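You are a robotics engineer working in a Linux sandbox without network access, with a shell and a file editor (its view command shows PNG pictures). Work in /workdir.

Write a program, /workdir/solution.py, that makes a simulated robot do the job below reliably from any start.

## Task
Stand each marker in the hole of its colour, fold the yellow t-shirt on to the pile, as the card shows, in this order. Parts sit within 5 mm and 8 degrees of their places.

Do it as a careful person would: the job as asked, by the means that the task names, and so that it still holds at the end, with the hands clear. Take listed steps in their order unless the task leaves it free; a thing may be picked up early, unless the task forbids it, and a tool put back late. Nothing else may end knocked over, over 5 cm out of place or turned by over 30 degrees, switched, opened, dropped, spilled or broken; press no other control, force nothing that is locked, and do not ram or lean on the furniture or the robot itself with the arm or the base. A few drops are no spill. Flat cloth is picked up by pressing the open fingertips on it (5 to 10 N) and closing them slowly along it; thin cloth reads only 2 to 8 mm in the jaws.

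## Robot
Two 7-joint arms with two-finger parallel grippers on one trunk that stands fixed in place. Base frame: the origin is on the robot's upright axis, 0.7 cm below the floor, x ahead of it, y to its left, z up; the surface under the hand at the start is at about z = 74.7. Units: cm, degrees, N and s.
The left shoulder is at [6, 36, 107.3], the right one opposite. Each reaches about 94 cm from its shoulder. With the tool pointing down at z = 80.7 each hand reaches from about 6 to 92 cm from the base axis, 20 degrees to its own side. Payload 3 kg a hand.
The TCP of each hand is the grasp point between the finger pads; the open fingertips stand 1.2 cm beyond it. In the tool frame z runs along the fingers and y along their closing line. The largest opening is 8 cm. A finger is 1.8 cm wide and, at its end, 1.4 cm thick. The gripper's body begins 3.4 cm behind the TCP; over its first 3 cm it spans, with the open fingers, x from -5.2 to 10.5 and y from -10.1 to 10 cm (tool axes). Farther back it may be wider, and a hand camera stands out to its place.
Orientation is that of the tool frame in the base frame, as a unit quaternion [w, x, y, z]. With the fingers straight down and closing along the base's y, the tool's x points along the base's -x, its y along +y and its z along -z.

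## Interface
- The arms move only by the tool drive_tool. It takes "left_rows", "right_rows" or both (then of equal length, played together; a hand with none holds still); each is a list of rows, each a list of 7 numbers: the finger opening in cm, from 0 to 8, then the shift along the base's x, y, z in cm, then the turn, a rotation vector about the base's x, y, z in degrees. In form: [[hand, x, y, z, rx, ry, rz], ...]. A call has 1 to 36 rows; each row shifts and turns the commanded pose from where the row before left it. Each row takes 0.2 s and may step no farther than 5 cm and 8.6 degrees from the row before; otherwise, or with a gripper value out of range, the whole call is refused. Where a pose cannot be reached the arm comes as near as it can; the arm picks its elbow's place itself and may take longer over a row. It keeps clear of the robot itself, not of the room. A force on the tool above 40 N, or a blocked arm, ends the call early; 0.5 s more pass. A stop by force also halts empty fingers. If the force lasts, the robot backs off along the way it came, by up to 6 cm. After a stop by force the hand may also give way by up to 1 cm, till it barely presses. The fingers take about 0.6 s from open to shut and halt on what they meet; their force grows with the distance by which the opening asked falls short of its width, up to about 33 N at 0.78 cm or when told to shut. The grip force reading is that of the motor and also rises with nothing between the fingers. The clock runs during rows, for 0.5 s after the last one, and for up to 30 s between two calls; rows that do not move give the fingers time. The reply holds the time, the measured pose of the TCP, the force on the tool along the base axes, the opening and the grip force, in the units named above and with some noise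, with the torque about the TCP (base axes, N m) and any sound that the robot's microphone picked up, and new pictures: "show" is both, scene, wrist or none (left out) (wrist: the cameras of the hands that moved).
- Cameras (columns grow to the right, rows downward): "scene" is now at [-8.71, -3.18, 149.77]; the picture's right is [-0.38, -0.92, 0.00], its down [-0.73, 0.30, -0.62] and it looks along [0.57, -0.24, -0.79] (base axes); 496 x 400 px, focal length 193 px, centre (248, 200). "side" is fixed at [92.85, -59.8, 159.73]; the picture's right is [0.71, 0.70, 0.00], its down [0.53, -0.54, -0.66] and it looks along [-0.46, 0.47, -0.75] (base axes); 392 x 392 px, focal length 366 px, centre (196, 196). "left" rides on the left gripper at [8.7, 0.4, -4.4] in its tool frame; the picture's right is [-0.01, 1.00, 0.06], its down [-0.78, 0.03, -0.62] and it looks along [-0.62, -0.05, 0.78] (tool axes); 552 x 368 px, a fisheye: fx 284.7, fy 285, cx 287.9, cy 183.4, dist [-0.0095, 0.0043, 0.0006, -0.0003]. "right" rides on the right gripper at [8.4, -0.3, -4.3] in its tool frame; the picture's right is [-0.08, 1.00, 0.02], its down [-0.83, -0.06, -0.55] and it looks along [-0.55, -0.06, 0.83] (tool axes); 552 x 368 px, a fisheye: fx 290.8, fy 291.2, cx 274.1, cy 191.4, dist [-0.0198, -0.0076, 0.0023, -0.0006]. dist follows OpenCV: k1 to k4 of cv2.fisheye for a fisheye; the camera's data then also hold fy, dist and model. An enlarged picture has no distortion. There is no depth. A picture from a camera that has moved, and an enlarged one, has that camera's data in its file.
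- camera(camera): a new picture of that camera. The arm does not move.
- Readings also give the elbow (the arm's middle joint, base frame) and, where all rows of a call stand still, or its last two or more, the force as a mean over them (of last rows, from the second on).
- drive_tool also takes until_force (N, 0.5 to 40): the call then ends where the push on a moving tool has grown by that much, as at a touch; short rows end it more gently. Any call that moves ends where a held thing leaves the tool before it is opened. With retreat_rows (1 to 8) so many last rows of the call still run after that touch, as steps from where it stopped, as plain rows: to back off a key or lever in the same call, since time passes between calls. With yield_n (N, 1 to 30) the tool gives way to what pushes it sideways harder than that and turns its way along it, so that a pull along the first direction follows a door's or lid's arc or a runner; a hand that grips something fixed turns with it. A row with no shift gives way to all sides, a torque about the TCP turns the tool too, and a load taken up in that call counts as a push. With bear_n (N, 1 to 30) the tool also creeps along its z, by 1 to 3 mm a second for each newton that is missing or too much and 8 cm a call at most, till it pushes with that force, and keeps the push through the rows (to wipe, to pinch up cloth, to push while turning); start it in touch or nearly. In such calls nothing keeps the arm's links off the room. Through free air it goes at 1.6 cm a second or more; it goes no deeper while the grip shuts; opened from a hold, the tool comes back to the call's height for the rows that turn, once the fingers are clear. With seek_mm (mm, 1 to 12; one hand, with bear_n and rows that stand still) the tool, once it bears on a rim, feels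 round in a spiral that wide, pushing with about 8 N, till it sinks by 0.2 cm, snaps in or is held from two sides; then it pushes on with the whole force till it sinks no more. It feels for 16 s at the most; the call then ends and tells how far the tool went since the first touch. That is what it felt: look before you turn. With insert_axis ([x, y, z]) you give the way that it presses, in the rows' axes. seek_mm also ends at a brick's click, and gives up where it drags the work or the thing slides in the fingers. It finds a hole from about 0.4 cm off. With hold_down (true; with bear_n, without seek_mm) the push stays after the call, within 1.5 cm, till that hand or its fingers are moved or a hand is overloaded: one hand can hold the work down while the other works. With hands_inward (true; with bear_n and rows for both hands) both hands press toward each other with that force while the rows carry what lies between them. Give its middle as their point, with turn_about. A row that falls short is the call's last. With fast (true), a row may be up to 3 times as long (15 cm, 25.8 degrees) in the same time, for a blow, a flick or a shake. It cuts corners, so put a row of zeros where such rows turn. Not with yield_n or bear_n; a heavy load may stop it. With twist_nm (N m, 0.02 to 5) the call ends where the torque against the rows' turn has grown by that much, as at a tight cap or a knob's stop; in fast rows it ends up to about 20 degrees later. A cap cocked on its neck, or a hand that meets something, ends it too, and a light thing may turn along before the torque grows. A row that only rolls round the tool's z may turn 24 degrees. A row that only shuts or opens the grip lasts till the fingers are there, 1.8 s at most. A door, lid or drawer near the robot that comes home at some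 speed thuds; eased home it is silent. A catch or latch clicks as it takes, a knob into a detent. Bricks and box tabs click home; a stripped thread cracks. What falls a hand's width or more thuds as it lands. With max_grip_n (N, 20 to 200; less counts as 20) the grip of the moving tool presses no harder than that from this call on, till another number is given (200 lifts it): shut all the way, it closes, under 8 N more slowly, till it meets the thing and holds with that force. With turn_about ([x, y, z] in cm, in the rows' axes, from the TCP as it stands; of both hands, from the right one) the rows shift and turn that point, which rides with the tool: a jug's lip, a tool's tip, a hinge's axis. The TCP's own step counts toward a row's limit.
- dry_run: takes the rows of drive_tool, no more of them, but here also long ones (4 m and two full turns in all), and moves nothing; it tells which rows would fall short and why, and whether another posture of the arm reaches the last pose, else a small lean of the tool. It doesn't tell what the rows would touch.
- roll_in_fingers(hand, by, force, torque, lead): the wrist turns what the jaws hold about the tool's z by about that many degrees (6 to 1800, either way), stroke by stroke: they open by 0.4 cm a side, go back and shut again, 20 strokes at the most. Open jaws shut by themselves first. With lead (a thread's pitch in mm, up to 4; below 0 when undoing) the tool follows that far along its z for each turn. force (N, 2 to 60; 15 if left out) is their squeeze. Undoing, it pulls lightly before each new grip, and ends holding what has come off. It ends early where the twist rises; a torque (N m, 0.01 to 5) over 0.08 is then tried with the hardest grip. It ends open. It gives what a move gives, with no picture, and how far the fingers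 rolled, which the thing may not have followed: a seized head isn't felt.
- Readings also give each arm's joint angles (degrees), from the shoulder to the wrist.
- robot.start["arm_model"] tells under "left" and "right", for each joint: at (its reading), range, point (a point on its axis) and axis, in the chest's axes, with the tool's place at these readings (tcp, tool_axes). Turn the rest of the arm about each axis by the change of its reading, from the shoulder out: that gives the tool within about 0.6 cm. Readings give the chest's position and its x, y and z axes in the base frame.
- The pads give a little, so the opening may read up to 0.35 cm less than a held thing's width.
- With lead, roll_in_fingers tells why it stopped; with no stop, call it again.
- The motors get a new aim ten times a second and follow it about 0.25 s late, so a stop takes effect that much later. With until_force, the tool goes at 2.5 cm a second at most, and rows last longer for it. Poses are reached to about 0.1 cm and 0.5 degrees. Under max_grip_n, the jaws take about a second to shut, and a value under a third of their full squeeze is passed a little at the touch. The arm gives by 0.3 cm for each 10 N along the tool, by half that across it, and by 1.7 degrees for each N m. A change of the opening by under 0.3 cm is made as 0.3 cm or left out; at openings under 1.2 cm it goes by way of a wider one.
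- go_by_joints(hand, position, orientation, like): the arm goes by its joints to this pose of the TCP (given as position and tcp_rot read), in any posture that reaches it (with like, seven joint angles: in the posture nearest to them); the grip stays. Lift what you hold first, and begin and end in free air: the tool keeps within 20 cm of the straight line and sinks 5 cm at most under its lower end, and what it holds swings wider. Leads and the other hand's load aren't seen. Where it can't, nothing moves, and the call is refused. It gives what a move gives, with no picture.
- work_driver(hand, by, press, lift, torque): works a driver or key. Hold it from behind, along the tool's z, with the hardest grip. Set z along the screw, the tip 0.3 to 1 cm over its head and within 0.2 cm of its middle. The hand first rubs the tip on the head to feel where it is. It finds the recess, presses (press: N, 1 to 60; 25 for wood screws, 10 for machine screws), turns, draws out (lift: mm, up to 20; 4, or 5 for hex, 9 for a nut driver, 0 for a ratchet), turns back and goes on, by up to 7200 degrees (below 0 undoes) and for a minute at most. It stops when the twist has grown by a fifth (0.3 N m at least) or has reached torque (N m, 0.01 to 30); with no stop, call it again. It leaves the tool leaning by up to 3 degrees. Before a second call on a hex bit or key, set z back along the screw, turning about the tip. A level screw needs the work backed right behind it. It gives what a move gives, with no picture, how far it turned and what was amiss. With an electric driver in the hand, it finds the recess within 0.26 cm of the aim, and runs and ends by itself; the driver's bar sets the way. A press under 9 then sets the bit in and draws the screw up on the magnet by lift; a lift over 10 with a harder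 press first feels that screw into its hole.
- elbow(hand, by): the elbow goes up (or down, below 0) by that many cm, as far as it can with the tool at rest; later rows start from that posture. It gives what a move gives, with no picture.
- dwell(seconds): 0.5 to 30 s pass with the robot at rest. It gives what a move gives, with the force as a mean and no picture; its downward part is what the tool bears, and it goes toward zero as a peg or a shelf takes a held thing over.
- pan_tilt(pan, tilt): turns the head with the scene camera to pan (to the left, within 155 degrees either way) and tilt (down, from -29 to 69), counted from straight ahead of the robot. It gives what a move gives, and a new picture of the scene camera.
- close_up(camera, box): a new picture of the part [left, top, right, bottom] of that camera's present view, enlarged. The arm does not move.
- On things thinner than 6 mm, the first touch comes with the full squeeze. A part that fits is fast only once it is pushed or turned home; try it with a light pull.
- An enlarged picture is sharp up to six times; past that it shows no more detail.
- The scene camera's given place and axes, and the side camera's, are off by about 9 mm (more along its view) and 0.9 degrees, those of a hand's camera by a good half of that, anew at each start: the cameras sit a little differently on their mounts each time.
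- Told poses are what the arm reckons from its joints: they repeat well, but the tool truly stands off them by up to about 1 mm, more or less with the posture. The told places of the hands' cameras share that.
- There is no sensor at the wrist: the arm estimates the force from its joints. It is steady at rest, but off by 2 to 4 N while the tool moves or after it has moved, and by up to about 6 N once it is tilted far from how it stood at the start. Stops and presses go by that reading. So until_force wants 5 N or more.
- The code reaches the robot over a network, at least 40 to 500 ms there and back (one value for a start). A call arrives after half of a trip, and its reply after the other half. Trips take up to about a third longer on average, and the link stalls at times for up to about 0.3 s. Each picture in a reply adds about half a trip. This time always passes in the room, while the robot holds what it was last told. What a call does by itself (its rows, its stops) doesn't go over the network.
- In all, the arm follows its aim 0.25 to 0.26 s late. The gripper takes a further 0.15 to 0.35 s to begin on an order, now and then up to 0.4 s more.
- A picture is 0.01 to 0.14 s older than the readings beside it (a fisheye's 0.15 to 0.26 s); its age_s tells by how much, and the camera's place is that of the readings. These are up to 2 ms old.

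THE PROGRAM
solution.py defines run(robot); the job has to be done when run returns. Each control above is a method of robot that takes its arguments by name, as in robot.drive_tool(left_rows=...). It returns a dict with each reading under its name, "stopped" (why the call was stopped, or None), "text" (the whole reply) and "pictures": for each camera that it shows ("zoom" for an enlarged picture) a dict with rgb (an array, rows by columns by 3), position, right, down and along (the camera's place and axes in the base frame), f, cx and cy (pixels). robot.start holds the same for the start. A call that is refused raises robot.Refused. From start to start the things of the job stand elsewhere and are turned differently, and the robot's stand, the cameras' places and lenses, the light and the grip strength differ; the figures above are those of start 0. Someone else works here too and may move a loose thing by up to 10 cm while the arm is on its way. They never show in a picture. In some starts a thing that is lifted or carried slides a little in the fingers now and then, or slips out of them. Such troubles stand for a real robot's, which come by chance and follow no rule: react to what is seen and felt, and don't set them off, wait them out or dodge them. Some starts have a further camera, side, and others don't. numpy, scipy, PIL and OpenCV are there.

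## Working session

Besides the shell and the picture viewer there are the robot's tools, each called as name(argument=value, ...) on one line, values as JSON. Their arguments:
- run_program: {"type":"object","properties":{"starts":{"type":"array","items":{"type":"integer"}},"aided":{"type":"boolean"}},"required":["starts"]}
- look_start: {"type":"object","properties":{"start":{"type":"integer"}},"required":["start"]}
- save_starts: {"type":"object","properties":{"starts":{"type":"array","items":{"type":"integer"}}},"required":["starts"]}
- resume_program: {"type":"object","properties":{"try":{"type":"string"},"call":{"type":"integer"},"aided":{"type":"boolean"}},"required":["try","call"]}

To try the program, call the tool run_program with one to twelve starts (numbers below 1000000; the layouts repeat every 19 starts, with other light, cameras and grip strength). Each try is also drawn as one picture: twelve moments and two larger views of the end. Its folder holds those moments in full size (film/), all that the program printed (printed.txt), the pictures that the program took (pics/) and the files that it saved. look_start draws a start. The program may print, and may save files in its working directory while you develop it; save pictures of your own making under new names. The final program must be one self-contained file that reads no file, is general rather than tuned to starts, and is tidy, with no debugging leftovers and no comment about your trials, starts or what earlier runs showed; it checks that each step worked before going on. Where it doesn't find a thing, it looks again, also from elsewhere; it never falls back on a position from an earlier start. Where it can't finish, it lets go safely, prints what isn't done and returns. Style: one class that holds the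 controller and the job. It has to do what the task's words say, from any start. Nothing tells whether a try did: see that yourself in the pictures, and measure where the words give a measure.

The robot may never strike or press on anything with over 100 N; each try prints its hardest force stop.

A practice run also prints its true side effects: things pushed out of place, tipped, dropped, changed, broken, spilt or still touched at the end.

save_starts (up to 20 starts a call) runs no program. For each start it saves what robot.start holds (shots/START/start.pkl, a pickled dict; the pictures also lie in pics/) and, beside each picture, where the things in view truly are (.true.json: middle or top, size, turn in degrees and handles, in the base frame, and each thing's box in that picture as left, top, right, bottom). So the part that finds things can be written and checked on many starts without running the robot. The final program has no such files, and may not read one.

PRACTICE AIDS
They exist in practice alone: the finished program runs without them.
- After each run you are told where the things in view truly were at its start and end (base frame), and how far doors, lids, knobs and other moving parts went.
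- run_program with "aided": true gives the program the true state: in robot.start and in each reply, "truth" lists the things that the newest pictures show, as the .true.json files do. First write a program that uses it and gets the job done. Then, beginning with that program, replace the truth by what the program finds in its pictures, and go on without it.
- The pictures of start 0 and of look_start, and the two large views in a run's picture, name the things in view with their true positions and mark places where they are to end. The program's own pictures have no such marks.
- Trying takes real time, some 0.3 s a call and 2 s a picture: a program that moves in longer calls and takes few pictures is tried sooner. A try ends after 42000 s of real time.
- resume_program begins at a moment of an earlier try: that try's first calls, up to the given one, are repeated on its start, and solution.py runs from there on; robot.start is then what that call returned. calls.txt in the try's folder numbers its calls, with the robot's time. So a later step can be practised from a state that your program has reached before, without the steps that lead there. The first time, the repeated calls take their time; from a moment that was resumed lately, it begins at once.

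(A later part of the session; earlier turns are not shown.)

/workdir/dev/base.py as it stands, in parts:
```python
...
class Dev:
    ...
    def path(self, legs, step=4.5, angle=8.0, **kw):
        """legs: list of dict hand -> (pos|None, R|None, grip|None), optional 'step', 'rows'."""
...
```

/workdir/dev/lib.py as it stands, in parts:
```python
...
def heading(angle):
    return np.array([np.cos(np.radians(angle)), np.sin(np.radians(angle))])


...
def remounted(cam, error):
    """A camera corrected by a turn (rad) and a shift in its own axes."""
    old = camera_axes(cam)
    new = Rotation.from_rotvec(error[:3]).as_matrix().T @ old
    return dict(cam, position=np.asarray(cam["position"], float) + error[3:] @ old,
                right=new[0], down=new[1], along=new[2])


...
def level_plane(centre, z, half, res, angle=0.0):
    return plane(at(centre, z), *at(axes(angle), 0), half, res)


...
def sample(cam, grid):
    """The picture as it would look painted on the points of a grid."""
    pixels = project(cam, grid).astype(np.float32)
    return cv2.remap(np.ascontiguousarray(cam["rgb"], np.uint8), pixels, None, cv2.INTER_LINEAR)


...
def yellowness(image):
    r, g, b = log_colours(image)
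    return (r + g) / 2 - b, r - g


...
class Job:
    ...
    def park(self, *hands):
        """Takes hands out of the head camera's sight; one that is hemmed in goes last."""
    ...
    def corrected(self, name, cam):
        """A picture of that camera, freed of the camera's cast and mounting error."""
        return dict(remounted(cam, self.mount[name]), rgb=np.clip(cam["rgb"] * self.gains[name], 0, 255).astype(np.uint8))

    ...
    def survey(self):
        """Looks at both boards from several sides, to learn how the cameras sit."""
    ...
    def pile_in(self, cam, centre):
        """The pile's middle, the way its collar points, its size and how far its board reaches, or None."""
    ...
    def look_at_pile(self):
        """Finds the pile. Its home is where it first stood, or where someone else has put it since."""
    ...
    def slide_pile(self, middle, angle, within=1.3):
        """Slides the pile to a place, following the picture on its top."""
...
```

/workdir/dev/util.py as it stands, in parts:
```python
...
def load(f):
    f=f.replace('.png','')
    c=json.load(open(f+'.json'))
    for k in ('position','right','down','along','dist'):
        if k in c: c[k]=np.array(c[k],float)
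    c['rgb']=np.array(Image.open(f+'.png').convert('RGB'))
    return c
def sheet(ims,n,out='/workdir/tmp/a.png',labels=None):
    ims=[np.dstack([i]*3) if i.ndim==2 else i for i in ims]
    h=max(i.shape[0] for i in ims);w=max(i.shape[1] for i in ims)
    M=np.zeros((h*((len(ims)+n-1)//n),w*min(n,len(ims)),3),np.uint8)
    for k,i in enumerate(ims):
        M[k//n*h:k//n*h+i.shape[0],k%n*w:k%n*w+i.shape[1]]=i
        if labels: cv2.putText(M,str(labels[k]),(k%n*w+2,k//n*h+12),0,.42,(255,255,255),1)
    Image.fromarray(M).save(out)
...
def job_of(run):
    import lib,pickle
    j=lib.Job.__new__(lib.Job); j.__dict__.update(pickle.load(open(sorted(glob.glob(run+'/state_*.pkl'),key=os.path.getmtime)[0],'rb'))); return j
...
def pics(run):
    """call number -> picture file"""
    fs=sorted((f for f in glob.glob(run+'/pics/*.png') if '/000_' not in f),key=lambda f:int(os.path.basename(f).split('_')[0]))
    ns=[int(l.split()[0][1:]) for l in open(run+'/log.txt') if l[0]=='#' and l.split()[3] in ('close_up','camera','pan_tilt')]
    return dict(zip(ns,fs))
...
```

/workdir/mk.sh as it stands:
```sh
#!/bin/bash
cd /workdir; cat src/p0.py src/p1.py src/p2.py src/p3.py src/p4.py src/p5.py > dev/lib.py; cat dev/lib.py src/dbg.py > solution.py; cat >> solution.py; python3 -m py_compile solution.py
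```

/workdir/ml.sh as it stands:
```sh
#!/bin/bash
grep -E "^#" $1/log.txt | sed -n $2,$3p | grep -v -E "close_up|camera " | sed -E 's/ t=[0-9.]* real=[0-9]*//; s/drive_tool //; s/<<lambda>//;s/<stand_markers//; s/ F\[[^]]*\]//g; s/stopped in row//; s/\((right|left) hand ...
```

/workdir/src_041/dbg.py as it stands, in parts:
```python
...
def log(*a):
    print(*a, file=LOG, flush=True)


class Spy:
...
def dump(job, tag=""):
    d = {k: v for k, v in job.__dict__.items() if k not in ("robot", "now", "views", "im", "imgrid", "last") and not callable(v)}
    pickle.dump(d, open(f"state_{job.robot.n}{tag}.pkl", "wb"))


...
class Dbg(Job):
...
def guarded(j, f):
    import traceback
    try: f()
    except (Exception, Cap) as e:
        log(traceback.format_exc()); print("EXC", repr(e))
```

View /workdir/runs/042_start121/film.png

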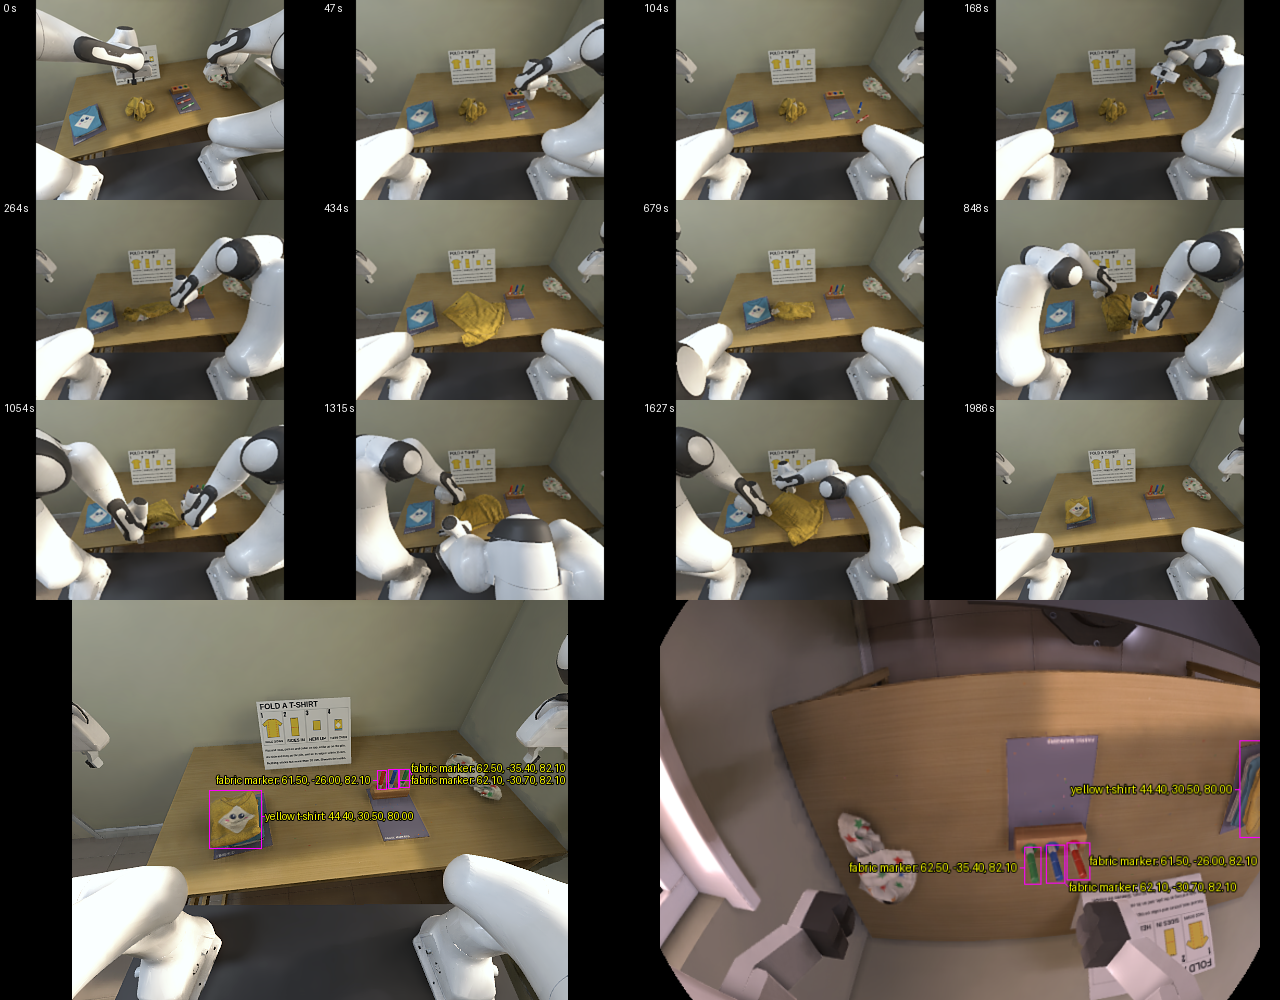

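```bash
cd /workdir/dev; python3 - <<'E'
from util import *
r='/workdir/runs/042_start121/pics/'
ns=[593,595,600,602,616,618,623,659,661]
sheet([load(r+f'{n}_left')['rgb'] for n in ns],3,labels=ns)
E
```

```text
(no output)
```

View /workdir/tmp/a.png

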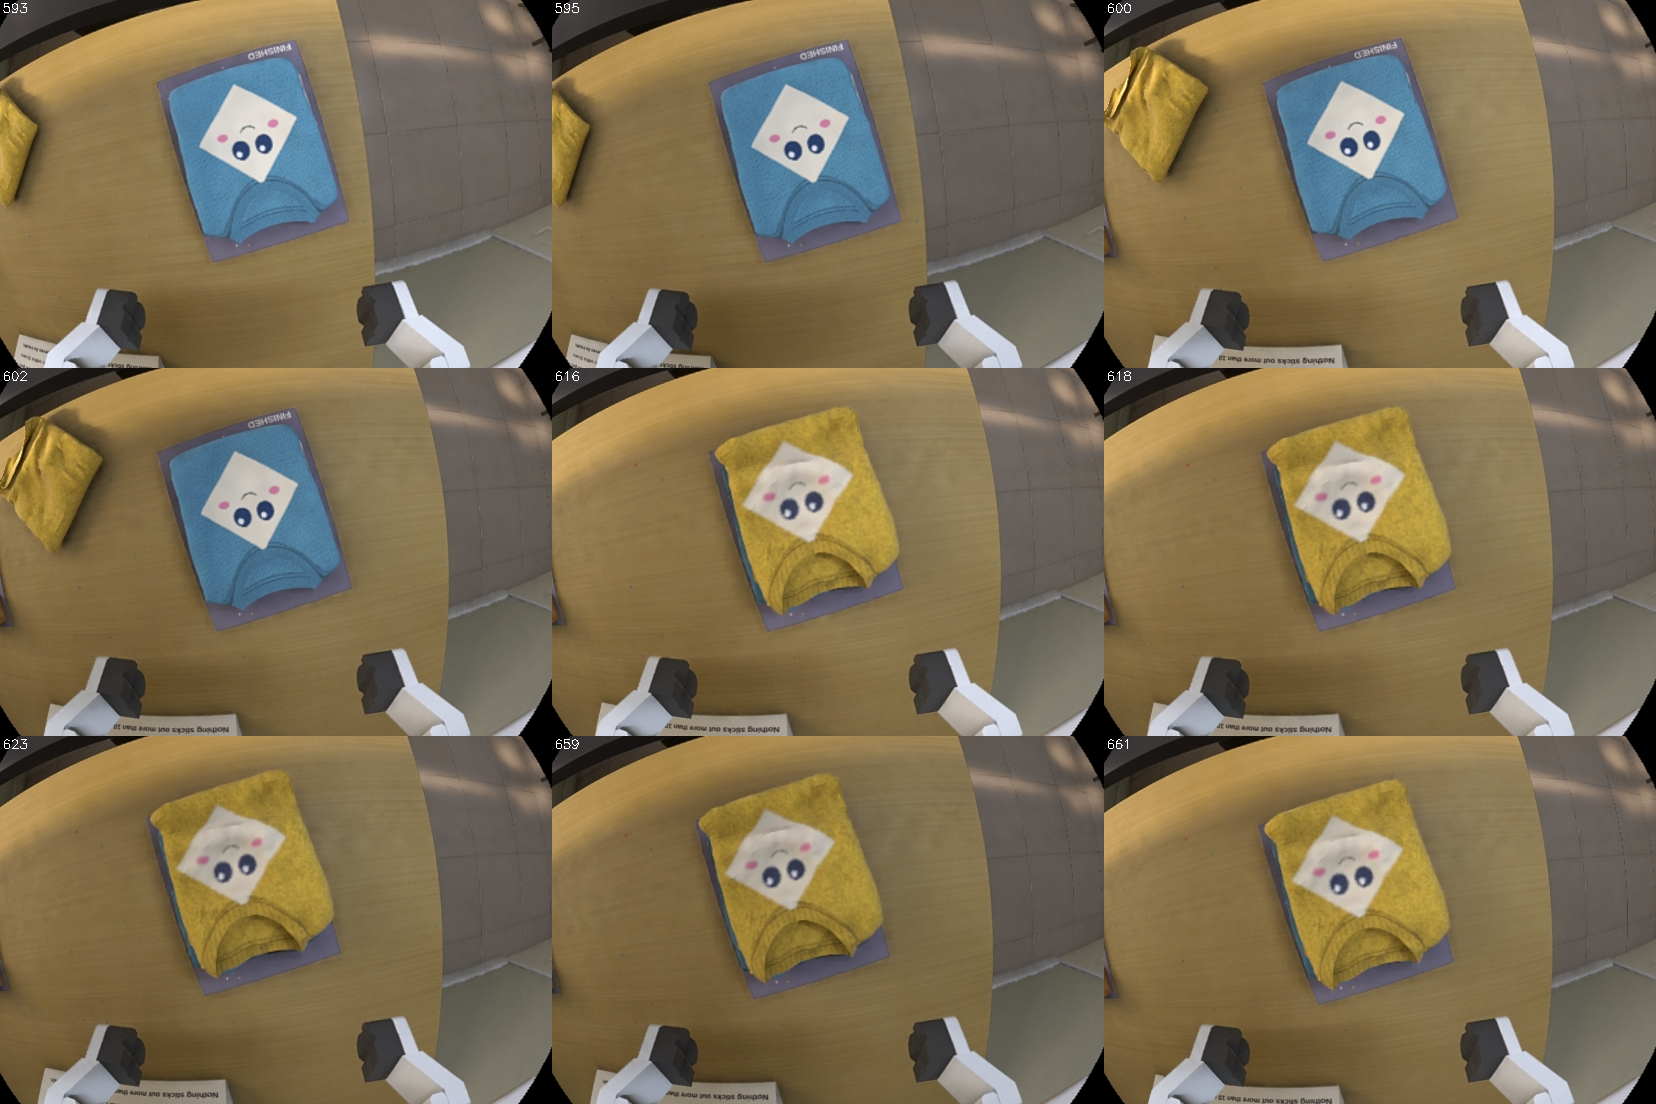

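```bash
cd /workdir; cat dev/slide.py; cat > dev/slide2.py <<'E'
def run(robot):
    j = Dbg(Spy(robot)); j.survey(); j.look_at_pile(); log("table", j.table)
    home = j.pile.middle, j.pile.angle
    for d in (-13, -9):
        guarded(j, lambda: j.slide_pile(home[0] + d * heading(home[1] + 90), home[1], within=2))
        j.look_at_pile()
        guarded(j, lambda: j.slide_pile(*home))
        j.look_at_pile()
    j.park()
E
./mk.sh < dev/slide2.py
```

```text
def run(robot):
    j = Dbg(Spy(robot))
    def go():
        j.survey(); j.look_at_pile(); j.park()
        end,facing=j.folding_place()
        packet=SimpleNamespace(middle=end-29.5*heading(facing),angle=facing,length=22,width=18)
        s=j.look_at_shirt()
        g=pose(at(s.middle,j.table+2.2),90,grip=8)
        j.travel({'right':g}); j.move({'right':j.changed('right',grip=0)},rest=2)
        to=packet.middle+[3,-5]
        j.move({'right':[j.changed('right',6*UP),pose(at(to,j.table+6),90)]}); j.let_go(['right'])
        home=(j.pile.middle,j.pile.angle); pl=j.handy_pile_place(packet)
        j.slide_pile(pl,j.pile.angle,within=2); j.look_at_pile(); j.slide_pile(*home); j.look_at_pile(); j.park()
    guarded(j, go)
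```

run_program(starts=[121,108,105,119], aided=true)

```text
start 121: the program ran to its end; ended at 147 s after 71 calls; force stops 0; side effects: none; picture: runs/043_start121/film.png
truly, at the start (base frame, cm): fabric marker middle [49.2, -30.8, 75.8], turned -165.0 degrees; fabric marker middle [54.1, -30.8, 75.8], turned 19.0 degrees; fabric marker middle [44.1, -32.2, 75.8], turned 23.0 degrees; yellow t-shirt middle [48.2, 5.6, 77.3], its own corners (two of the hem, then the upper outer ends) [[51.8, 7.5, 74.6], [44.4, 8.2, 74.6], [37.7, 5.0, 74.6], [50.6, -2.3, 74.6]], the middle of its top edge [39.8, 2.6, 75.6], 22% lying open; marker board middle [52.7, -31.7, 74.8], turned -84.0 degrees; marker stand middle [61.9, -30.6, 77.3], turned -84.0 degrees; tea towel middle [72.0, -71.8, 76.2], its own corners [[60.9, -77.2, 74.6], [69.2, -71.4, 74.6], [80.5, -77.1, 74.6], [68.3, -61.8, 74.6]], 24% lying open
truly, at the end (base frame, cm): fabric marker middle [49.2, -30.8, 75.8], turned -165.0 degrees; fabric marker middle [54.1, -30.8, 75.8], turned 19.0 degrees; fabric marker middle [44.1, -32.2, 75.8], turned 23.0 degrees; yellow t-shirt middle [48.2, 5.6, 77.3], its own corners (two of the hem, then the upper outer ends) [[51.8, 7.5, 74.6], [44.4, 8.2, 74.6], [37.7, 5.0, 74.6], [50.6, -2.3, 74.6]], the middle of its top edge [39.8, 2.6, 75.6], 22% lying open; folded t-shirt middle [42.4, 42.9, 78.0]

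start 108: the program ran to its end; ended at 229 s after 92 calls; force stops 0; side effects: none; picture: runs/043_start108/film.png
truly, at the start (base frame, cm): fabric marker middle [43.6, -36.3, 74.6], turned -7.0 degrees; fabric marker middle [49.8, -38.3, 74.6], turned 167.0 degrees; fabric marker middle [39.1, -37.1, 74.6], turned -22.0 degrees; yellow t-shirt middle [44.5, 3.3, 76.5], its own corners (two of the hem, then the upper outer ends) [[36.7, 2.2, 73.4], [43.8, 3.7, 73.4], [50.1, -6.2, 73.4], [38.5, 10.5, 73.4]], the middle of its top edge [53.0, 1.7, 73.8], 20% lying open; marker board middle [48.9, -36.9, 73.6], turned -95.0 degrees; folding card middle [89.4, -2.7, 86.5], turned -97.0 degrees; marker stand middle [58.0, -37.6, 75.9], turned -95.0 degrees
truly, at the end (base frame, cm): fabric marker middle [43.6, -36.3, 74.6], turned -7.0 degrees; fabric marker middle [49.8, -38.3, 74.6], turned 167.0 degrees; fabric marker middle [39.1, -37.1, 74.6], turned -22.0 degrees; yellow t-shirt middle [44.5, 3.3, 76.5], its own corners (two of the hem, then the upper outer ends) [[36.7, 2.2, 73.4], [43.8, 3.7, 73.4], [50.1, -6.2, 73.4], [38.5, 10.5, 73.4]], the middle of its top edge [53.0, 1.7, 73.8], 20% lying open

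start 105: the program ran to its end; ended at 193 s after 81 calls; force stops 0; side effects: none; picture: runs/043_start105/film.png
truly, at the start (base frame, cm): fabric marker middle [43.3, -42.3, 74.7], turned -3.0 degrees; fabric marker middle [48.3, -42.9, 74.7], turned 14.0 degrees; fabric marker middle [37.1, -43.6, 74.7], turned -168.0 degrees; yellow t-shirt middle [44.8, -1.6, 76.6], its own corners (two of the hem, then the upper outer ends) [[36.9, -2.1, 73.5], [44.1, -1.2, 73.5], [49.7, -11.5, 73.5], [39.3, 6.1, 73.5]], the middle of its top edge [53.2, -3.9, 73.9], 20% lying open; marker board middle [46.8, -42.3, 73.7], turned -84.0 degrees; marker stand middle [55.7, -41.4, 76.2], turned -84.0 degrees
truly, at the end (base frame, cm): fabric marker middle [43.3, -42.3, 74.7], turned -3.0 degrees; fabric marker middle [48.3, -42.9, 74.7], turned 14.0 degrees; fabric marker middle [37.1, -43.6, 74.7], turned -168.0 degrees; yellow t-shirt middle [44.8, -1.6, 76.6], its own corners (two of the hem, then the upper outer ends) [[36.9, -2.1, 73.5], [44.1, -1.2, 73.5], [49.7, -11.5, 73.5], [39.3, 6.1, 73.5]], the middle of its top edge [53.2, -3.9, 73.9], 20% lying open

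start 119: the program ran to its end; ended at 213 s after 85 calls; force stops 0; side effects: none; picture: runs/043_start119/film.png
truly, at the start (base frame, cm): fabric marker middle [47.0, -20.9, 74.5], turned -138.0 degrees; fabric marker middle [52.1, -19.6, 74.5], turned -166.0 degrees; fabric marker middle [41.2, -21.1, 74.5], turned 24.0 degrees; yellow t-shirt middle [39.0, 18.2, 76.5], its own corners (two of the hem, then the upper outer ends) [[42.5, 23.3, 73.4], [38.1, 17.0, 74.8], [30.3, 23.1, 73.7], [48.8, 11.9, 73.4]], the middle of its top edge [31.4, 20.5, 73.4], 19% lying open; marker board middle [50.5, -19.6, 73.6], turned -86.0 degrees; marker stand middle [59.8, -19.0, 75.8], turned -86.0 degrees; folding card middle [86.7, 20.4, 86.5], turned -83.0 degrees
truly, at the end (base frame, cm): fabric marker middle [47.0, -20.9, 74.5], turned -138.0 degrees; fabric marker middle [52.1, -19.6, 74.5], turned -166.0 degrees; fabric marker middle [41.2, -21.1, 74.5], turned 24.0 degrees; yellow t-shirt middle [39.0, 18.2, 76.5], its own corners (two of the hem, then the upper outer ends) [[42.5, 23.3, 73.4], [38.1, 17.0, 74.8], [30.3, 23.1, 73.7], [48.8, 11.9, 73.4]], the middle of its top edge [31.4, 20.5, 73.4], 19% lying open
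```

```bash
cd /workdir; for s in 121 108 105 119; do echo == $s; grep -E "^table|^pile|^DRAW|^SLID|slide_board|feel_table" runs/043_start$s/log.txt | sed -e 's/drive_tool //; s/slide_board<slide_board<slide_pile//; s/np.float64//g; s/real=[0-9]* //' -e "s/{'name': 'shirt board', //; s/'size.*'yaw'//; s/the force on the tool changed.*//" | grep -v " 8[1-3]\.[0-9]*\] F" | cut -c1-220; done
```

```text
== 121
#23 t=32.7 travel<feel_table<survey r[52.92, -52.64, 77.22] F[1.6, 1.0, 3.7] gap3.0 q[-13, 26, -6, 136, 8, 18, -25] 
#24 t=36.0 feel_table<survey<run r[52.87, -52.72, 75.73] F[1.3, 0.2, 2.1] gap3.0 q[-13, 29, -5, 135, 8, 17, -26] STOP stopped in row 14 (right hand): 
#25 t=38.0 feel_table<survey<run r[52.87, -52.73, 75.73] F[-0.3, 0.8, 6.4] gap2.99 q[-13, 29, -5, 135, 9, 16, -26] 
#26 t=41.4 travel<park<feel_table r[29.99, -47.92, 119.86] F[1.0, 1.5, 0.4] gap8.0 q[-14, -54, -8, 144, -6, 90, -19] 
pile namespace(middle=array([42.34, 43.11]), angle=24.44394874572754, length=21.967975616455078, width=18.243745803833008, rims={0: (13.483987808227539), 90: (10.921872901916505), -90: (10.321872901916503)}) middle [49.4
table 74.53
DRAW (array([47.72, 31.28]), 24.44394874572754) [42.34 43.11] 24.44394874572754 'centre': [42.2, 43.1, 74.8], : -67.0, 'tilt': 0, 'foot_top_z': [74.5, 75.1]}
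#32 t=51.3 travel<come_to<slide_board l[36.54, 55.32, 77.31] F[0.5, -0.3, 0.7] gap8.0 q[-4, 18, -27, 152, 66, 31, -159] 
#33 t=59.2  l[42.37, 42.65, 76.19] F[0.6, -0.8, -0.4] gap8.0 q[5, 19, -13, 151, 81, 24, -152] 
SLID None (array([47.72, 31.28]), 24.44394874572754) [47.54 32.08] 26.44394874572754 'centre': [47.5, 32.2, 74.8], : -65.0, 'tilt': 0, 'foot_top_z': [74.5, 75.1]}
pile namespace(middle=array([47.54, 32.18]), angle=25.942279815673828, length=21.966609954833984, width=18.30065155029297, rims={0: (13.583304977416992), 90: (12.150325775146484), -90: (10.150325775146484)}) middle [52.2
DRAW (array([42.34, 43.11]), 24.44394874572754) [47.54 32.18] 25.942279815673828 'centre': [47.5, 32.2, 74.8], : -65.0, 'tilt': 0, 'foot_top_z': [74.5, 75.1]}
#41 t=74.2 travel<come_to<slide_board l[52.58, 20.81, 77.31] F[0.6, 1.1, 1.0] gap8.0 q[7, 37, 19, 115, -38, 66, -13] 
#42 t=81.7  l[47.18, 32.64, 76.22] F[-1.1, 1.8, -0.8] gap8.0 q[-2, 28, 15, 133, -46, 54, -14] 
SLID None (array([42.34, 43.11]), 24.44394874572754) [42.66 43.15] 24.44394874572754 'centre': [42.6, 43.3, 74.8], : -66.0, 'tilt': 0, 'foot_top_z': [74.5, 75.1]}
pile namespace(middle=array([42.79, 43.13]), angle=25.346111297607422, length=21.986507415771484, width=18.247896194458008, rims={0: (13.493253707885742), 90: (10.923948097229005), -90: (10.123948097229004)}) middle [49.
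DRAW (array([46.06, 34.92]), 24.44394874572754) [42.79 43.13] 25.346111297607422 'centre': [42.6, 43.3, 74.8], : -66.0, 'tilt': 0, 'foot_top_z': [74.5, 75.1]}
#50 t=97.4 travel<come_to<slide_board l[37.06, 55.34, 77.34] F[1.1, -1.1, 1.8] gap8.0 q[-36, 19, -6, 148, 60, 43, 18] 
#51 t=103.7  l[41.05, 46.31, 76.21] F[0.9, -2.6, -0.6] gap8.0 q[-29, 20, 4, 150, 75, 36, 18] 
SLID None (array([46.06, 34.92]), 24.44394874572754) [47.21 35.81] 30.44394874572754 'centre': [47.0, 35.9, 74.8], : -61.0, 'tilt': 0, 'foot_top_z': [74.5, 75.1]}
pile namespace(middle=array([47.38, 35.96]), angle=30.46550941467285, length=21.958023071289062, width=18.295316696166992, rims={0: (13.279011535644532), 90: (11.847658348083495), -90: (10.147658348083496)}) middle [52.2
DRAW (array([42.34, 43.11]), 24.44394874572754) [47.38 35.96] 30.46550941467285 'centre': [47.0, 35.9, 74.8], : -61.0, 'tilt': 0, 'foot_top_z': [74.5, 75.1]}
#59 t=118.2 travel<come_to<slide_board l[61.52, 42.38, 77.31] F[0.1, -0.1, 1.0] gap8.0 q[-16, 48, 8, 91, 3, 76, 14] 
#60 t=121.6  l[59.11, 41.3, 76.07] F[-1.2, -0.4, -0.6] gap8.0 q[-16, 46, 8, 98, 4, 72, 14] 
DRAW (array([42.34, 43.11]), 24.44394874572754) [45.29 36.13] 26.44394874572754 'centre': [44.9, 36.1, 74.8], : -66.0, 'tilt': 0, 'foot_top_z': [74.5, 75.1]}
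#64 t=130.6 travel<come_to<slide_board l[50.35, 24.54, 77.26] F[0.6, 1.2, 0.6] gap8.0 q[1, 34, 21, 122, -41, 63, -12] 
#65 t=136.4  l[46.82, 32.29, 76.15] F[-0.4, 2.0, -0.8] gap8.0 q[-4, 29, 17, 134, -46, 54, -13] 
SLID None (array([42.34, 43.11]), 24.44394874572754) [42.14 42.99] 26.44394874572754 'centre': [41.8, 43.0, 74.8], : -66.0, 'tilt': 0, 'foot_top_z': [74.5, 75.1]}
pile namespace(middle=array([42.14, 42.96]), angle=26.003353118896484, length=21.978179931640625, width=18.292787551879883, rims={0: (13.289089965820313), 90: (10.946393775939942), -90: (10.146393775939941)}) middle [49.
== 108
#23 t=39.8 travel<feel_table<survey r[48.29, -58.22, 76.15] F[-0.8, 1.8, 0.5] gap2.99 q[-16, 27, -9, 139, 15, 15, -39] 
#24 t=43.3 feel_table<survey<run r[48.31, -58.25, 74.53] F[-1.0, 0.7, 0.6] gap2.99 q[-17, 30, -8, 138, 16, 13, -39] STOP stopped in row 14 (right hand): 
#25 t=45.6 feel_table<survey<run r[48.32, -58.25, 74.52] F[-2.8, 1.3, 5.6] gap2.99 q[-18, 30, -7, 138, 16, 13, -40] 
#26 t=49.2 travel<park<feel_table r[29.95, -48.01, 119.73] F[1.0, -0.6, -0.9] gap8.01 q[-13, -54, -8, 144, -7, 90, -18] 
pile namespace(middle=array([51.68, 38.55]), angle=26.56505012512207, length=21.94924545288086, width=18.46097755432129, rims={0: (13.77462272644043), 90: (10.730488777160645), -90: (10.230488777160645)}) middle [50.2  -
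table 73.32
DRAW (array([57.5 , 26.92]), 26.56505012512207) [51.68 38.55] 26.56505012512207 'centre': [51.5, 38.7, 73.6], : -64.0, 'tilt': 0, 'foot_top_z': [73.3, 73.9]}
#32 t=61.5 travel<come_to<slide_board l[45.66, 50.37, 76.14] F[-0.2, -0.8, 0.3] gap8.01 q[-20, 22, 1, 144, 61, 22, -141] 
#33 t=69.7  l[51.9, 37.79, 74.97] F[0.8, -0.6, -0.7] gap8.01 q[-10, 28, 10, 138, 66, 14, -130] 
SLID None (array([57.5 , 26.92]), 26.56505012512207) [57.5  26.92] 26.56505012512207 'centre': [57.3, 27.2, 73.6], : -64.0, 'tilt': 0, 'foot_top_z': [73.3, 73.9]}
pile namespace(middle=array([57.46, 27.09]), angle=27.18110466003418, length=22.021831512451172, width=18.490489959716797, rims={0: (13.810915756225587), 90: (10.545244979858397), -90: (10.345244979858398)}) middle [52.2
DRAW (array([51.68, 38.55]), 26.56505012512207) [57.46 27.09] 27.18110466003418 'centre': [57.3, 27.2, 73.6], : -64.0, 'tilt': 0, 'foot_top_z': [73.3, 73.9]}
#41 t=86.8 travel<come_to<slide_board l[63.13, 15.56, 76.14] F[-0.4, -2.7, -1.4] gap8.01 q[17, 54, 11, 82, -30, 78, -21] 
#42 t=95.0  l[56.98, 27.9, 75.03] F[0.6, -2.7, -2.6] gap8.01 q[8, 41, 9, 110, -36, 62, -20] 
SLID None (array([51.68, 38.55]), 26.56505012512207) [50.87 38.11] 30.56505012512207 'centre': [50.8, 38.5, 73.6], : -60.0, 'tilt': 0, 'foot_top_z': [73.3, 73.9]}
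pile namespace(middle=array([50.82, 38.07]), angle=32.00542449951172, length=21.980121612548828, width=18.45667839050293, rims={0: (14.090060806274414), 90: (10.728339195251465), -90: (10.128339195251465)}) middle [50.6 
DRAW (array([55.71, 30.5 ]), 26.56505012512207) [50.82 38.07] 32.00542449951172 'centre': [50.8, 38.5, 73.6], : -60.0, 'tilt': 0, 'foot_top_z': [73.3, 73.9]}
#50 t=114.4 travel<come_to<slide_board l[57.76, 52.08, 76.1] F[-0.9, -0.6, -0.7] gap0.0 q[-21, 38, 3, 111, 1, 51, -172] 
#51 t=117.2  l[57.78, 52.1, 75.4] F[-1.0, 0.5, 0.3] gap0.0 q[-21, 39, 3, 110, 1, 50, -172] STOP stopped in row 10 (left hand): 
#52 t=119.1  l[58.34, 52.92, 75.39] F[-3.8, -6.3, 19.9] gap0.0 q[-22, 40, 3, 109, 1, 51, -173] 
DRAW (array([55.71, 30.5 ]), 26.56505012512207) [51.32 38.93] 30.56505012512207 'centre': [51.2, 39.3, 73.6], : -60.0, 'tilt': 0, 'foot_top_z': [73.3, 73.9]}
#56 t=133.0 travel<come_to<slide_board l[45.25, 50.77, 75.36] F[-0.3, -0.6, 1.3] gap8.01 q[-8, 24, -12, 143, 68, 27, -147] 
#57 t=134.9  l[45.22, 50.67, 74.75] F[0.5, -1.1, 0.2] gap8.01 q[-8, 26, -11, 142, 70, 26, -149] STOP stopped in row 5 (left hand): 
DRAW (array([55.71, 30.5 ]), 26.56505012512207) [51.34 38.98] 30.56505012512207 'centre': [51.2, 39.3, 73.6], : -60.0, 'tilt': 0, 'foot_top_z': [73.3, 73.9]}
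#63 t=149.7 travel<come_to<slide_board l[45.35, 50.93, 76.04] F[-1.2, 0.1, 0.2] gap8.01 q[-8, 23, -13, 143, 67, 27, -146] 
#64 t=156.4  l[50.12, 41.53, 74.93] F[0.4, -1.2, -0.3] gap8.01 q[1, 27, -6, 139, 75, 22, -140] 
SLID None (array([55.71, 30.5 ]), 26.56505012512207) [55.04 30.09] 26.56505012512207 'centre': [55.0, 30.4, 73.6], : -65.0, 'tilt': 0, 'foot_top_z': [73.3, 73.9]}
pile namespace(middle=array([54.95, 29.97]), angle=26.56505012512207, length=21.94924545288086, width=18.46097755432129, rims={0: (14.174622726440429), 90: (10.830488777160644), -90: (10.130488777160645)}) middle [52.2  
DRAW (array([51.68, 38.55]), 26.56505012512207) [54.95 29.97] 26.56505012512207 'centre': [55.0, 30.4, 73.6], : -65.0, 'tilt': 0, 'foot_top_z': [73.3, 73.9]}
#72 t=175.6 travel<come_to<slide_board l[62.15, 44.2, 76.08] F[-0.3, -0.5, 0.7] gap0.0 q[-13, 41, 4, 105, 4, 53, -167] 
#73 t=178.6  l[62.11, 44.19, 75.39] F[0.9, -1.6, 0.0] gap0.0 q[-13, 42, 4, 105, 4, 53, -167] STOP stopped in row 10 (left hand): 
#74 t=180.6  l[62.61, 44.92, 75.37] F[-0.2, -1.2, 16.0] gap0.0 q[-14, 43, 4, 104, 4, 53, -167] 
DRAW (array([51.68, 38.55]), 26.56505012512207) [55.35 30.64] 26.56505012512207 'centre': [55.5, 31.1, 73.6], : -65.0, 'tilt': 0, 'foot_top_z': [73.3, 73.9]}
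#78 t=194.1 travel<come_to<slide_board l[60.6, 19.25, 75.43] F[1.2, -2.9, -2.1] gap7.99 q[22, 48, 2, 95, -25, 68, -24] 
#79 t=196.0  l[60.64, 19.23, 74.82] F[1.2, -1.9, -2.2] gap7.99 q[22, 48, 2, 95, -25, 68, -24] STOP stopped in row 5 (left hand): 
DRAW (array([51.68, 38.55]), 26.56505012512207) [55.44 30.72] 26.56505012512207 'centre': [55.5, 31.1, 73.6], : -65.0, 'tilt': 0, 'foot_top_z': [73.3, 73.9]}
#85 t=210.2 travel<come_to<slide_board l[61.07, 19.49, 76.13] F[0.0, -1.1, -0.7] gap7.99 q[21, 48, 3, 94, -26, 70, -24] 
#86 t=216.8  l[56.69, 28.17, 74.97] F[-0.6, -3.2, -2.3] gap7.99 q[16, 40, 0, 112, -30, 59, -24] 
SLID None (array([51.68, 38.55]), 26.56505012512207) [51.24 38.41] 28.56505012512207 'centre': [51.4, 38.9, 73.6], : -63.0, 'tilt': 0, 'foot_top_z': [73.3, 73.9]}
pile namespace(middle=array([51.26, 38.3 ]), angle=29.05460548400879, length=22.0870418548584, width=18.438894271850586, rims={0: (14.243520927429199), 90: (10.919447135925292), -90: (10.119447135925293)}) middle [50.2  
== 105
#23 t=38.1 travel<feel_table<survey r[46.11, -63.05, 76.59] F[0.3, -0.6, -0.5] gap3.01 q[-39, 26, 4, 138, -7, 16, -28] 
#24 t=41.9 feel_table<survey<run r[46.2, -63.05, 74.64] F[-0.8, -1.7, 0.4] gap3.01 q[-39, 30, 3, 137, -8, 14, -28] STOP stopped in row 15 (right hand): 
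#25 t=44.0 feel_table<survey<run r[46.2, -63.06, 74.64] F[-0.4, -0.6, 7.2] gap3.04 q[-39, 30, 4, 137, -8, 14, -28] 
#26 t=47.5 travel<park<feel_table r[29.92, -47.97, 119.72] F[0.4, -1.1, -0.5] gap8.01 q[-37, -54, 6, 144, 5, 90, -34] 
pile namespace(middle=array([56.78, 30.78]), angle=32.00542449951172, length=21.70028305053711, width=17.935161590576172, rims={0: (13.850141525268555), 90: (10.367580795288086), -90: (9.967580795288086)}) middle [49.  -
table 73.44
DRAW (array([63.67, 19.76]), 32.00542449951172) [56.78 30.78] 32.00542449951172 'centre': [56.7, 31.0, 73.7], : -59.0, 'tilt': 0, 'foot_top_z': [73.4, 74.0]}
#32 t=59.2 travel<come_to<slide_board l[49.92, 41.67, 76.28] F[-0.6, -0.1, -0.4] gap8.01 q[-20, 24, 14, 142, 66, 13, -130] 
#33 t=67.3  l[57.38, 29.8, 75.1] F[-0.2, -0.3, 0.4] gap8.01 q[-4, 32, 14, 131, 59, 9, -110] 
DRAW (array([63.67, 19.76]), 32.00542449951172) [66.77 21.59] 50.00542449951172 'centre': [66.7, 21.4, 73.7], : -42.0, 'tilt': 0, 'foot_top_z': [73.4, 74.0]}
#39 t=83.2 travel<come_to<slide_board l[80.65, 30.15, 76.01] F[-0.9, -1.0, -0.7] gap8.01 q[-6, 64, 16, 65, -16, 56, -138] 
#40 t=87.5  l[76.83, 27.71, 75.19] F[-1.5, 0.6, 8.0] gap7.99 q[-7, 58, 17, 80, -16, 48, -134] 
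SLID None (array([63.67, 19.76]), 32.00542449951172) [63.02 20.41] 44.00542449951172 'centre': [62.6, 20.3, 73.7], : -47.0, 'tilt': 0, 'foot_top_z': [73.4, 74.0]}
pile namespace(middle=array([63.16, 20.55]), angle=45.0, length=21.552616119384766, width=17.819095611572266, rims={0: (13.276308059692383), 90: (10.309547805786133), -90: (9.909547805786133)}) middle [ 51.8 -14.3]
DRAW (array([56.78, 30.78]), 32.00542449951172) [63.16 20.55] 45.0 'centre': [62.6, 20.3, 73.7], : -47.0, 'tilt': 0, 'foot_top_z': [73.4, 74.0]}
#48 t=105.6 travel<come_to<slide_board l[69.42, 10.04, 76.36] F[-0.3, 0.5, -0.4] gap8.01 q[28, 85, 0, 22, -17, 104, -30] 
#49 t=106.6  l[69.42, 10.05, 76.36] F[-0.3, 0.4, -0.4] gap8.01 q[28, 85, 0, 22, -17, 104, -30] 
#50 t=107.9  l[69.43, 10.06, 75.92] F[0.4, 0.1, -1.1] gap8.01 q[28, 82, -2, 29, -16, 100, -29] 
#51 t=114.9  l[62.73, 21.18, 75.16] F[0.0, 0.3, -0.1] gap8.01 q[26, 51, -6, 90, -17, 70, -27] 
DRAW (array([56.78, 30.78]), 32.00542449951172) [58.7  31.96] 30.00542449951172 'centre': [58.3, 32.2, 73.7], : -63.0, 'tilt': 0, 'foot_top_z': [73.4, 74.0]}
#55 t=127.9 travel<come_to<slide_board l[71.94, 40.44, 76.21] F[1.0, -2.3, 0.1] gap8.01 q[-8, 55, 3, 79, 7, 65, -158] 
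#56 t=131.7  l[69.2, 38.75, 74.95] F[0.7, -1.1, -0.3] gap8.01 q[-8, 51, 4, 88, 7, 59, -157] 
SLID None (array([56.78, 30.78]), 32.00542449951172) [57.03 29.79] 34.00542449951172 'centre': [56.5, 29.8, 73.7], : -58.0, 'tilt': 0, 'foot_top_z': [73.4, 74.0]}
pile namespace(middle=array([57.04, 29.72]), angle=34.508541107177734, length=21.6805419921875, width=17.916730880737305, rims={0: (13.34027099609375), 90: (10.558365440368652), -90: (9.858365440368653)}) middle [49.8 -9
DRAW (array([61.55, 23.15]), 32.00542449951172) [57.04 29.72] 34.508541107177734 'centre': [56.5, 29.8, 73.7], : -58.0, 'tilt': 0, 'foot_top_z': [73.4, 74.0]}
#64 t=150.0 travel<come_to<slide_board l[50.0, 41.05, 76.22] F[-1.3, -0.9, 0.5] gap8.01 q[12, 25, -16, 141, 80, 24, -136] 
#65 t=156.1  l[54.77, 33.45, 75.14] F[0.2, -0.8, -1.0] gap8.01 q[17, 30, -11, 133, 81, 21, -127] 
SLID None (array([61.55, 23.15]), 32.00542449951172) [62.02 23.55] 40.00542449951172 'centre': [61.5, 23.7, 73.7], : -53.0, 'tilt': 0, 'foot_top_z': [73.4, 74.0]}
pile namespace(middle=array([62.1, 23.6]), angle=40.462257385253906, length=21.65154457092285, width=17.913612365722656, rims={0: (13.325772285461426), 90: (10.556806182861328), -90: (9.856806182861328)}) middle [ 51.8 -
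DRAW (array([56.78, 30.78]), 32.00542449951172) [62.1 23.6] 40.462257385253906 'centre': [61.5, 23.7, 73.7], : -53.0, 'tilt': 0, 'foot_top_z': [73.4, 74.0]}
#73 t=172.0 travel<come_to<slide_board l[68.57, 13.43, 76.3] F[0.6, -0.3, -2.0] gap8.01 q[34, 68, -16, 57, -4, 87, -32] 
#74 t=178.4  l[63.37, 21.74, 75.21] F[0.2, 0.1, -0.6] gap8.01 q[35, 53, -18, 89, -8, 69, -33] 
SLID None (array([56.78, 30.78]), 32.00542449951172) [57.13 31.62] 40.00542449951172 'centre': [56.5, 31.7, 73.7], : -52.0, 'tilt': 0, 'foot_top_z': [73.4, 74.0]}
pile namespace(middle=array([57.17, 31.58]), angle=40.601341247558594, length=21.658340454101562, width=17.922792434692383, rims={0: (13.329170227050781), 90: (10.66139621734619), -90: (9.861396217346192)}) middle [49.  
== 119
#24 t=41.7 travel<feel_table<survey r[48.94, -41.98, 76.12] F[0.7, 0.7, -0.9] gap3.01 q[-17, 23, 6, 147, -13, 11, 2] 
#25 t=45.2 feel_table<survey<run r[49.0, -41.97, 74.5] F[-1.3, 0.0, 0.3] gap3.01 q[-16, 26, 5, 146, -14, 9, 2] STOP stopped in row 13 (right hand): 
#26 t=47.4 feel_table<survey<run r[49.0, -41.97, 74.49] F[-3.6, 1.0, 7.9] gap2.99 q[-16, 26, 5, 146, -14, 9, 3] 
#27 t=51.0 travel<park<feel_table r[29.94, -47.97, 119.72] F[-2.7, -0.2, -2.0] gap7.99 q[-26, -54, -1, 144, -1, 89, -26] 
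pile namespace(middle=array([48.66, 54.53]), angle=33.690208435058594, length=21.89957618713379, width=18.438222885131836, rims={0: (12.849788093566895), 90: (11.419111442565917), -90: (11.019111442565919)}) middle [49.4
table 73.28999999999999
DRAW (array([55.87, 43.72]), 33.690208435058594) [48.66 54.53] 33.690208435058594 'centre': [48.4, 54.6, 73.5], : -58.0, 'tilt': 0, 'foot_top_z': [73.3, 73.8]}
#33 t=63.0 travel<come_to<slide_board l[41.01, 66.12, 76.1] F[-0.6, 0.6, -1.6] gap7.99 q[-40, 26, -2, 136, 46, 29, -141] 
#34 t=71.1  l[48.74, 54.52, 74.94] F[1.0, -1.5, -0.8] gap7.99 q[-32, 28, 8, 137, 54, 20, -133] 
SLID None (array([55.87, 43.72]), 33.690208435058594) [57.48 44.61] 41.690208435058594 'centre': [57.2, 44.5, 73.5], : -50.0, 'tilt': 0, 'foot_top_z': [73.3, 73.8]}
pile namespace(middle=array([57.75, 44.8 ]), angle=43.60274124145508, length=21.96826934814453, width=18.314491271972656, rims={0: (12.484134674072266), 90: (11.357245635986327), -90: (11.057245635986328)}) middle [51.8 
DRAW (array([48.66, 54.53]), 33.690208435058594) [57.75 44.8 ] 43.60274124145508 'centre': [57.2, 44.5, 73.5], : -50.0, 'tilt': 0, 'foot_top_z': [73.3, 73.8]}
#42 t=90.3 travel<come_to<slide_board l[70.21, 53.33, 76.03] F[-0.1, 0.5, 0.5] gap7.99 q[-33, 59, 23, 76, -16, 68, -155] 
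#43 t=94.2  l[67.59, 51.58, 74.82] F[0.0, -1.5, -0.3] gap7.99 q[-35, 56, 24, 85, -16, 62, -153] 
DRAW (array([48.66, 54.53]), 33.690208435058594) [54.83 45.21] 33.690208435058594 'centre': [54.2, 45.0, 73.5], : -58.0, 'tilt': 0, 'foot_top_z': [73.3, 73.8]}
#47 t=107.4 travel<come_to<slide_board l[62.44, 34.11, 76.21] F[1.4, 3.1, 2.3] gap7.99 q[-3, 46, 14, 99, -39, 70, -22] 
#48 t=114.9  l[55.57, 44.21, 74.98] F[0.6, 3.2, 0.2] gap7.99 q[-12, 38, 11, 117, -46, 58, -22] 
SLID None (array([48.66, 54.53]), 33.690208435058594) [48.3  54.25] 35.690208435058594 'centre': [47.7, 54.2, 73.5], : -57.0, 'tilt': 0, 'foot_top_z': [73.3, 73.8]}
pile namespace(middle=array([48.35, 54.31]), angle=36.869873046875, length=22.055997848510742, width=18.336002349853516, rims={0: (12.527998924255371), 90: (11.468001174926759), -90: (11.068001174926758)}) middle [49.8  
DRAW (array([53.65, 47.04]), 33.690208435058594) [48.35 54.31] 36.869873046875 'centre': [47.7, 54.2, 73.5], : -57.0, 'tilt': 0, 'foot_top_z': [73.3, 73.8]}
#56 t=132.8 travel<come_to<slide_board l[40.58, 66.13, 76.09] F[0.0, -1.3, -0.6] gap7.99 q[-43, 29, -7, 131, 57, 48, 26] 
#57 t=139.5  l[46.15, 57.87, 74.94] F[-0.1, -1.9, -2.9] gap7.99 q[-37, 30, 0, 134, 66, 40, 27] 
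SLID None (array([53.65, 47.04]), 33.690208435058594) [52.58 46.11] 31.690208435058594 'centre': [52.0, 46.1, 73.5], : -61.0, 'tilt': 0, 'foot_top_z': [73.3, 73.8]}
pile namespace(middle=array([52.33, 46.08]), angle=30.343233108520508, length=21.912147521972656, width=18.436513900756836, rims={0: (12.756073760986329), 90: (11.418256950378417), -90: (11.018256950378419)}) middle [51.
DRAW (array([48.66, 54.53]), 33.690208435058594) [52.33 46.08] 30.343233108520508 'centre': [52.0, 46.1, 73.5], : -61.0, 'tilt': 0, 'foot_top_z': [73.3, 73.8]}
#65 t=159.8 travel<come_to<slide_board l[56.14, 60.98, 76.01] F[-0.2, -0.8, 0.2] gap0.0 q[-39, 41, 13, 106, -8, 54, -168] 
#66 t=162.5  l[56.14, 60.96, 75.3] F[-0.3, -0.6, 0.3] gap0.0 q[-39, 42, 13, 106, -8, 53, -168] STOP stopped in row 10 (left hand): 
#67 t=164.7  l[56.65, 62.46, 75.29] F[-5.5, -9.6, 20.0] gap0.0 q[-40, 44, 13, 103, -9, 54, -169] 
DRAW (array([48.66, 54.53]), 33.690208435058594) [52.59 47.09] 29.690208435058594 'centre': [52.3, 47.1, 73.5], : -61.0, 'tilt': 0, 'foot_top_z': [73.3, 73.8]}
#71 t=177.9 travel<come_to<slide_board l[59.91, 36.13, 75.4] F[0.5, 1.8, 1.5] gap7.99 q[-5, 43, 13, 106, -40, 64, -21] 
#72 t=180.2  l[59.83, 36.2, 74.76] F[2.5, 1.2, 2.0] gap7.99 q[-5, 43, 13, 106, -40, 63, -21] STOP stopped in row 6 (left hand): 
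DRAW (array([48.66, 54.53]), 33.690208435058594) [52.67 47.06] 29.690208435058594 'centre': [52.3, 47.1, 73.5], : -61.0, 'tilt': 0, 'foot_top_z': [73.3, 73.8]}
#78 t=194.2 travel<come_to<slide_board l[60.14, 35.84, 76.15] F[-0.3, 1.3, 0.8] gap7.99 q[-4, 42, 13, 106, -39, 65, -22] 
#79 t=200.6  l[54.95, 43.64, 74.99] F[1.1, 3.3, 0.2] gap7.99 q[-9, 37, 9, 118, -44, 56, -23] 
SLID None (array([48.66, 54.53]), 33.690208435058594) [47.61 53.64] 33.690208435058594 'centre': [47.2, 53.7, 73.5], : -57.0, 'tilt': 0, 'foot_top_z': [73.3, 73.8]}
pile namespace(middle=array([47.65, 53.66]), angle=34.38031768798828, length=21.94448471069336, width=18.394794464111328, rims={0: (12.672242355346679), 90: (11.497397232055665), -90: (10.897397232055663)}) middle [50.2 
```

```bash
cd /workdir/dev; cat > trim.py <<'E'
from util import *
import lib,re,pickle
from lib import *
rows=[];data=[]
for run in sorted(glob.glob('/workdir/runs/0[34]*_start*')):
    if not os.path.exists(run+'/log.txt') or not glob.glob(run+'/state_*'): continue
    j=job_of(run); P=pics(run); n=0
    for l in open(run+'/log.txt'):
        if l[0]=='#' and l.split()[3]=='camera': n=int(l.split()[0][1:])
        m=re.match(r'pile namespace\(middle=array\((\[.*?\])',l)
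        if m and n in P:
            cam=remounted(load(P[n]),j.mount['left'])
            if hasattr(j,'gains'): cam=j.corrected('left',load(P[n]))
            p=j.pile_in(cam,np.array(eval(m[1])))
            if p: data.append((run,j.table,cam,p))
pickle.dump(data,open('/workdir/tmp/rims.pkl','wb')); print(len(data))
E
python3 trim.py; cat > trim2.py <<'E'
from util import *
import pickle
from lib import *
data=pickle.load(open('/workdir/tmp/rims.pkl','rb'))
def rim(cam,table,middle,outward,half):
    strip = level_plane(middle + (half + 2.3) * heading(outward), table + 0.6, (2.2, 6), 0.1, outward)
    profile=np.median(yellowness(sample(cam, strip))[0], axis=1)
    fall=profile[:-6]-profile[6:]
    first=int((fall>min(0.2,0.9*fall.max())).argmax())
    return half+4.5-0.1*(first+3+fall[first:first+5].argmax())
by={}
for run,table,cam,p in data:
    new=[rim(cam,table,p.middle,p.angle+t,h) for t,h in ((0,p.length/2),(90,p.width/2),(-90,p.width/2))]
    by.setdefault(int(run.split('start')[1])%19,[]).append([p.rims[0],p.rims[90],p.rims[-90]]+new)
np.set_printoptions(precision=1,suppress=True,linewidth=200)
for k in sorted(by):
    a=np.array(by[k]); print(k,len(a),'min',a.min(0),'max',a.max(0))
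E
python3 trim2.py
```

```text
198
0 4 min [14.1 10.5  9.8 14.1 10.5  9.7] max [14.3 11.5 10.4 14.3 11.4 10.3]
1 11 min [13.2 10.3 10.  13.   9.9  9.9] max [13.5 10.5 10.4 13.4 10.3 10.4]
2 6 min [12.7 11.4 10.8 12.7 11.3 10.8] max [12.9 11.7 10.9 12.8 11.5 10.8]
3 3 min [13.6 11.2 10.9 13.6 11.1 10.9] max [13.9 11.5 11.3 13.8 11.3 11.2]
4 4 min [13.2 11.1 10.8 13.3 11.1 10.6] max [13.4 11.4 10.9 13.4 11.3 10.9]
5 19 min [11.  11.6 10.8 10.9 11.2 10.8] max [13.1 12.3 11.2 12.9 11.6 11.1]
6 18 min [11.5 11.  10.  11.5 10.9 10. ] max [13.2 11.5 10.7 13.3 11.5 10.6]
7 16 min [12.2 10.4  9.5 12.2 10.2  9.4] max [13.5 11.6 10.1 13.5 11.6 10.1]
8 3 min [13.5 10.7 10.1 13.4 10.4  9.9] max [13.6 10.8 10.3 13.5 10.5 10.2]
9 7 min [12.3 10.1  9.7 12.1  9.6  9.6] max [12.6 10.4 10.1 12.4 10.  10. ]
10 13 min [13.7 10.3  9.8 13.5  9.9  9.7] max [14.  10.7 10.1 13.9 10.3 10. ]
11 3 min [14.1 11.4 10.9 14.1 11.4 11. ] max [14.1 11.4 11.  14.2 11.5 11.1]
12 11 min [12.9 10.8 10.4 12.9 10.7 10.3] max [13.2 11.3 11.  13.1 11.3 11.1]
13 16 min [13.7 10.6 10.1 13.7 10.4 10. ] max [13.9 10.8 10.4 13.9 10.7 10.3]
14 4 min [14.  10.   9.7 14.   9.8  9.7] max [14.1 10.2 10.  14.1 10.   9.9]
15 9 min [13.5 10.9  9.5 13.5 10.8  9.5] max [14.2 12.9 10.7 14.2 12.8 10.7]
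16 20 min [13.   9.9  9.7 12.9  9.7  9.6] max [13.2 10.6 10.1 13.2 10.5 10. ]
17 18 min [13.9 10.5 10.  13.9 10.5  9.9] max [14.5 11.1 10.6 14.4 10.9 10.5]
18 13 min [13.9 10.5 10.  13.8 10.4  9.8] max [14.  10.6 10.4 14.  10.5 10.3]
```

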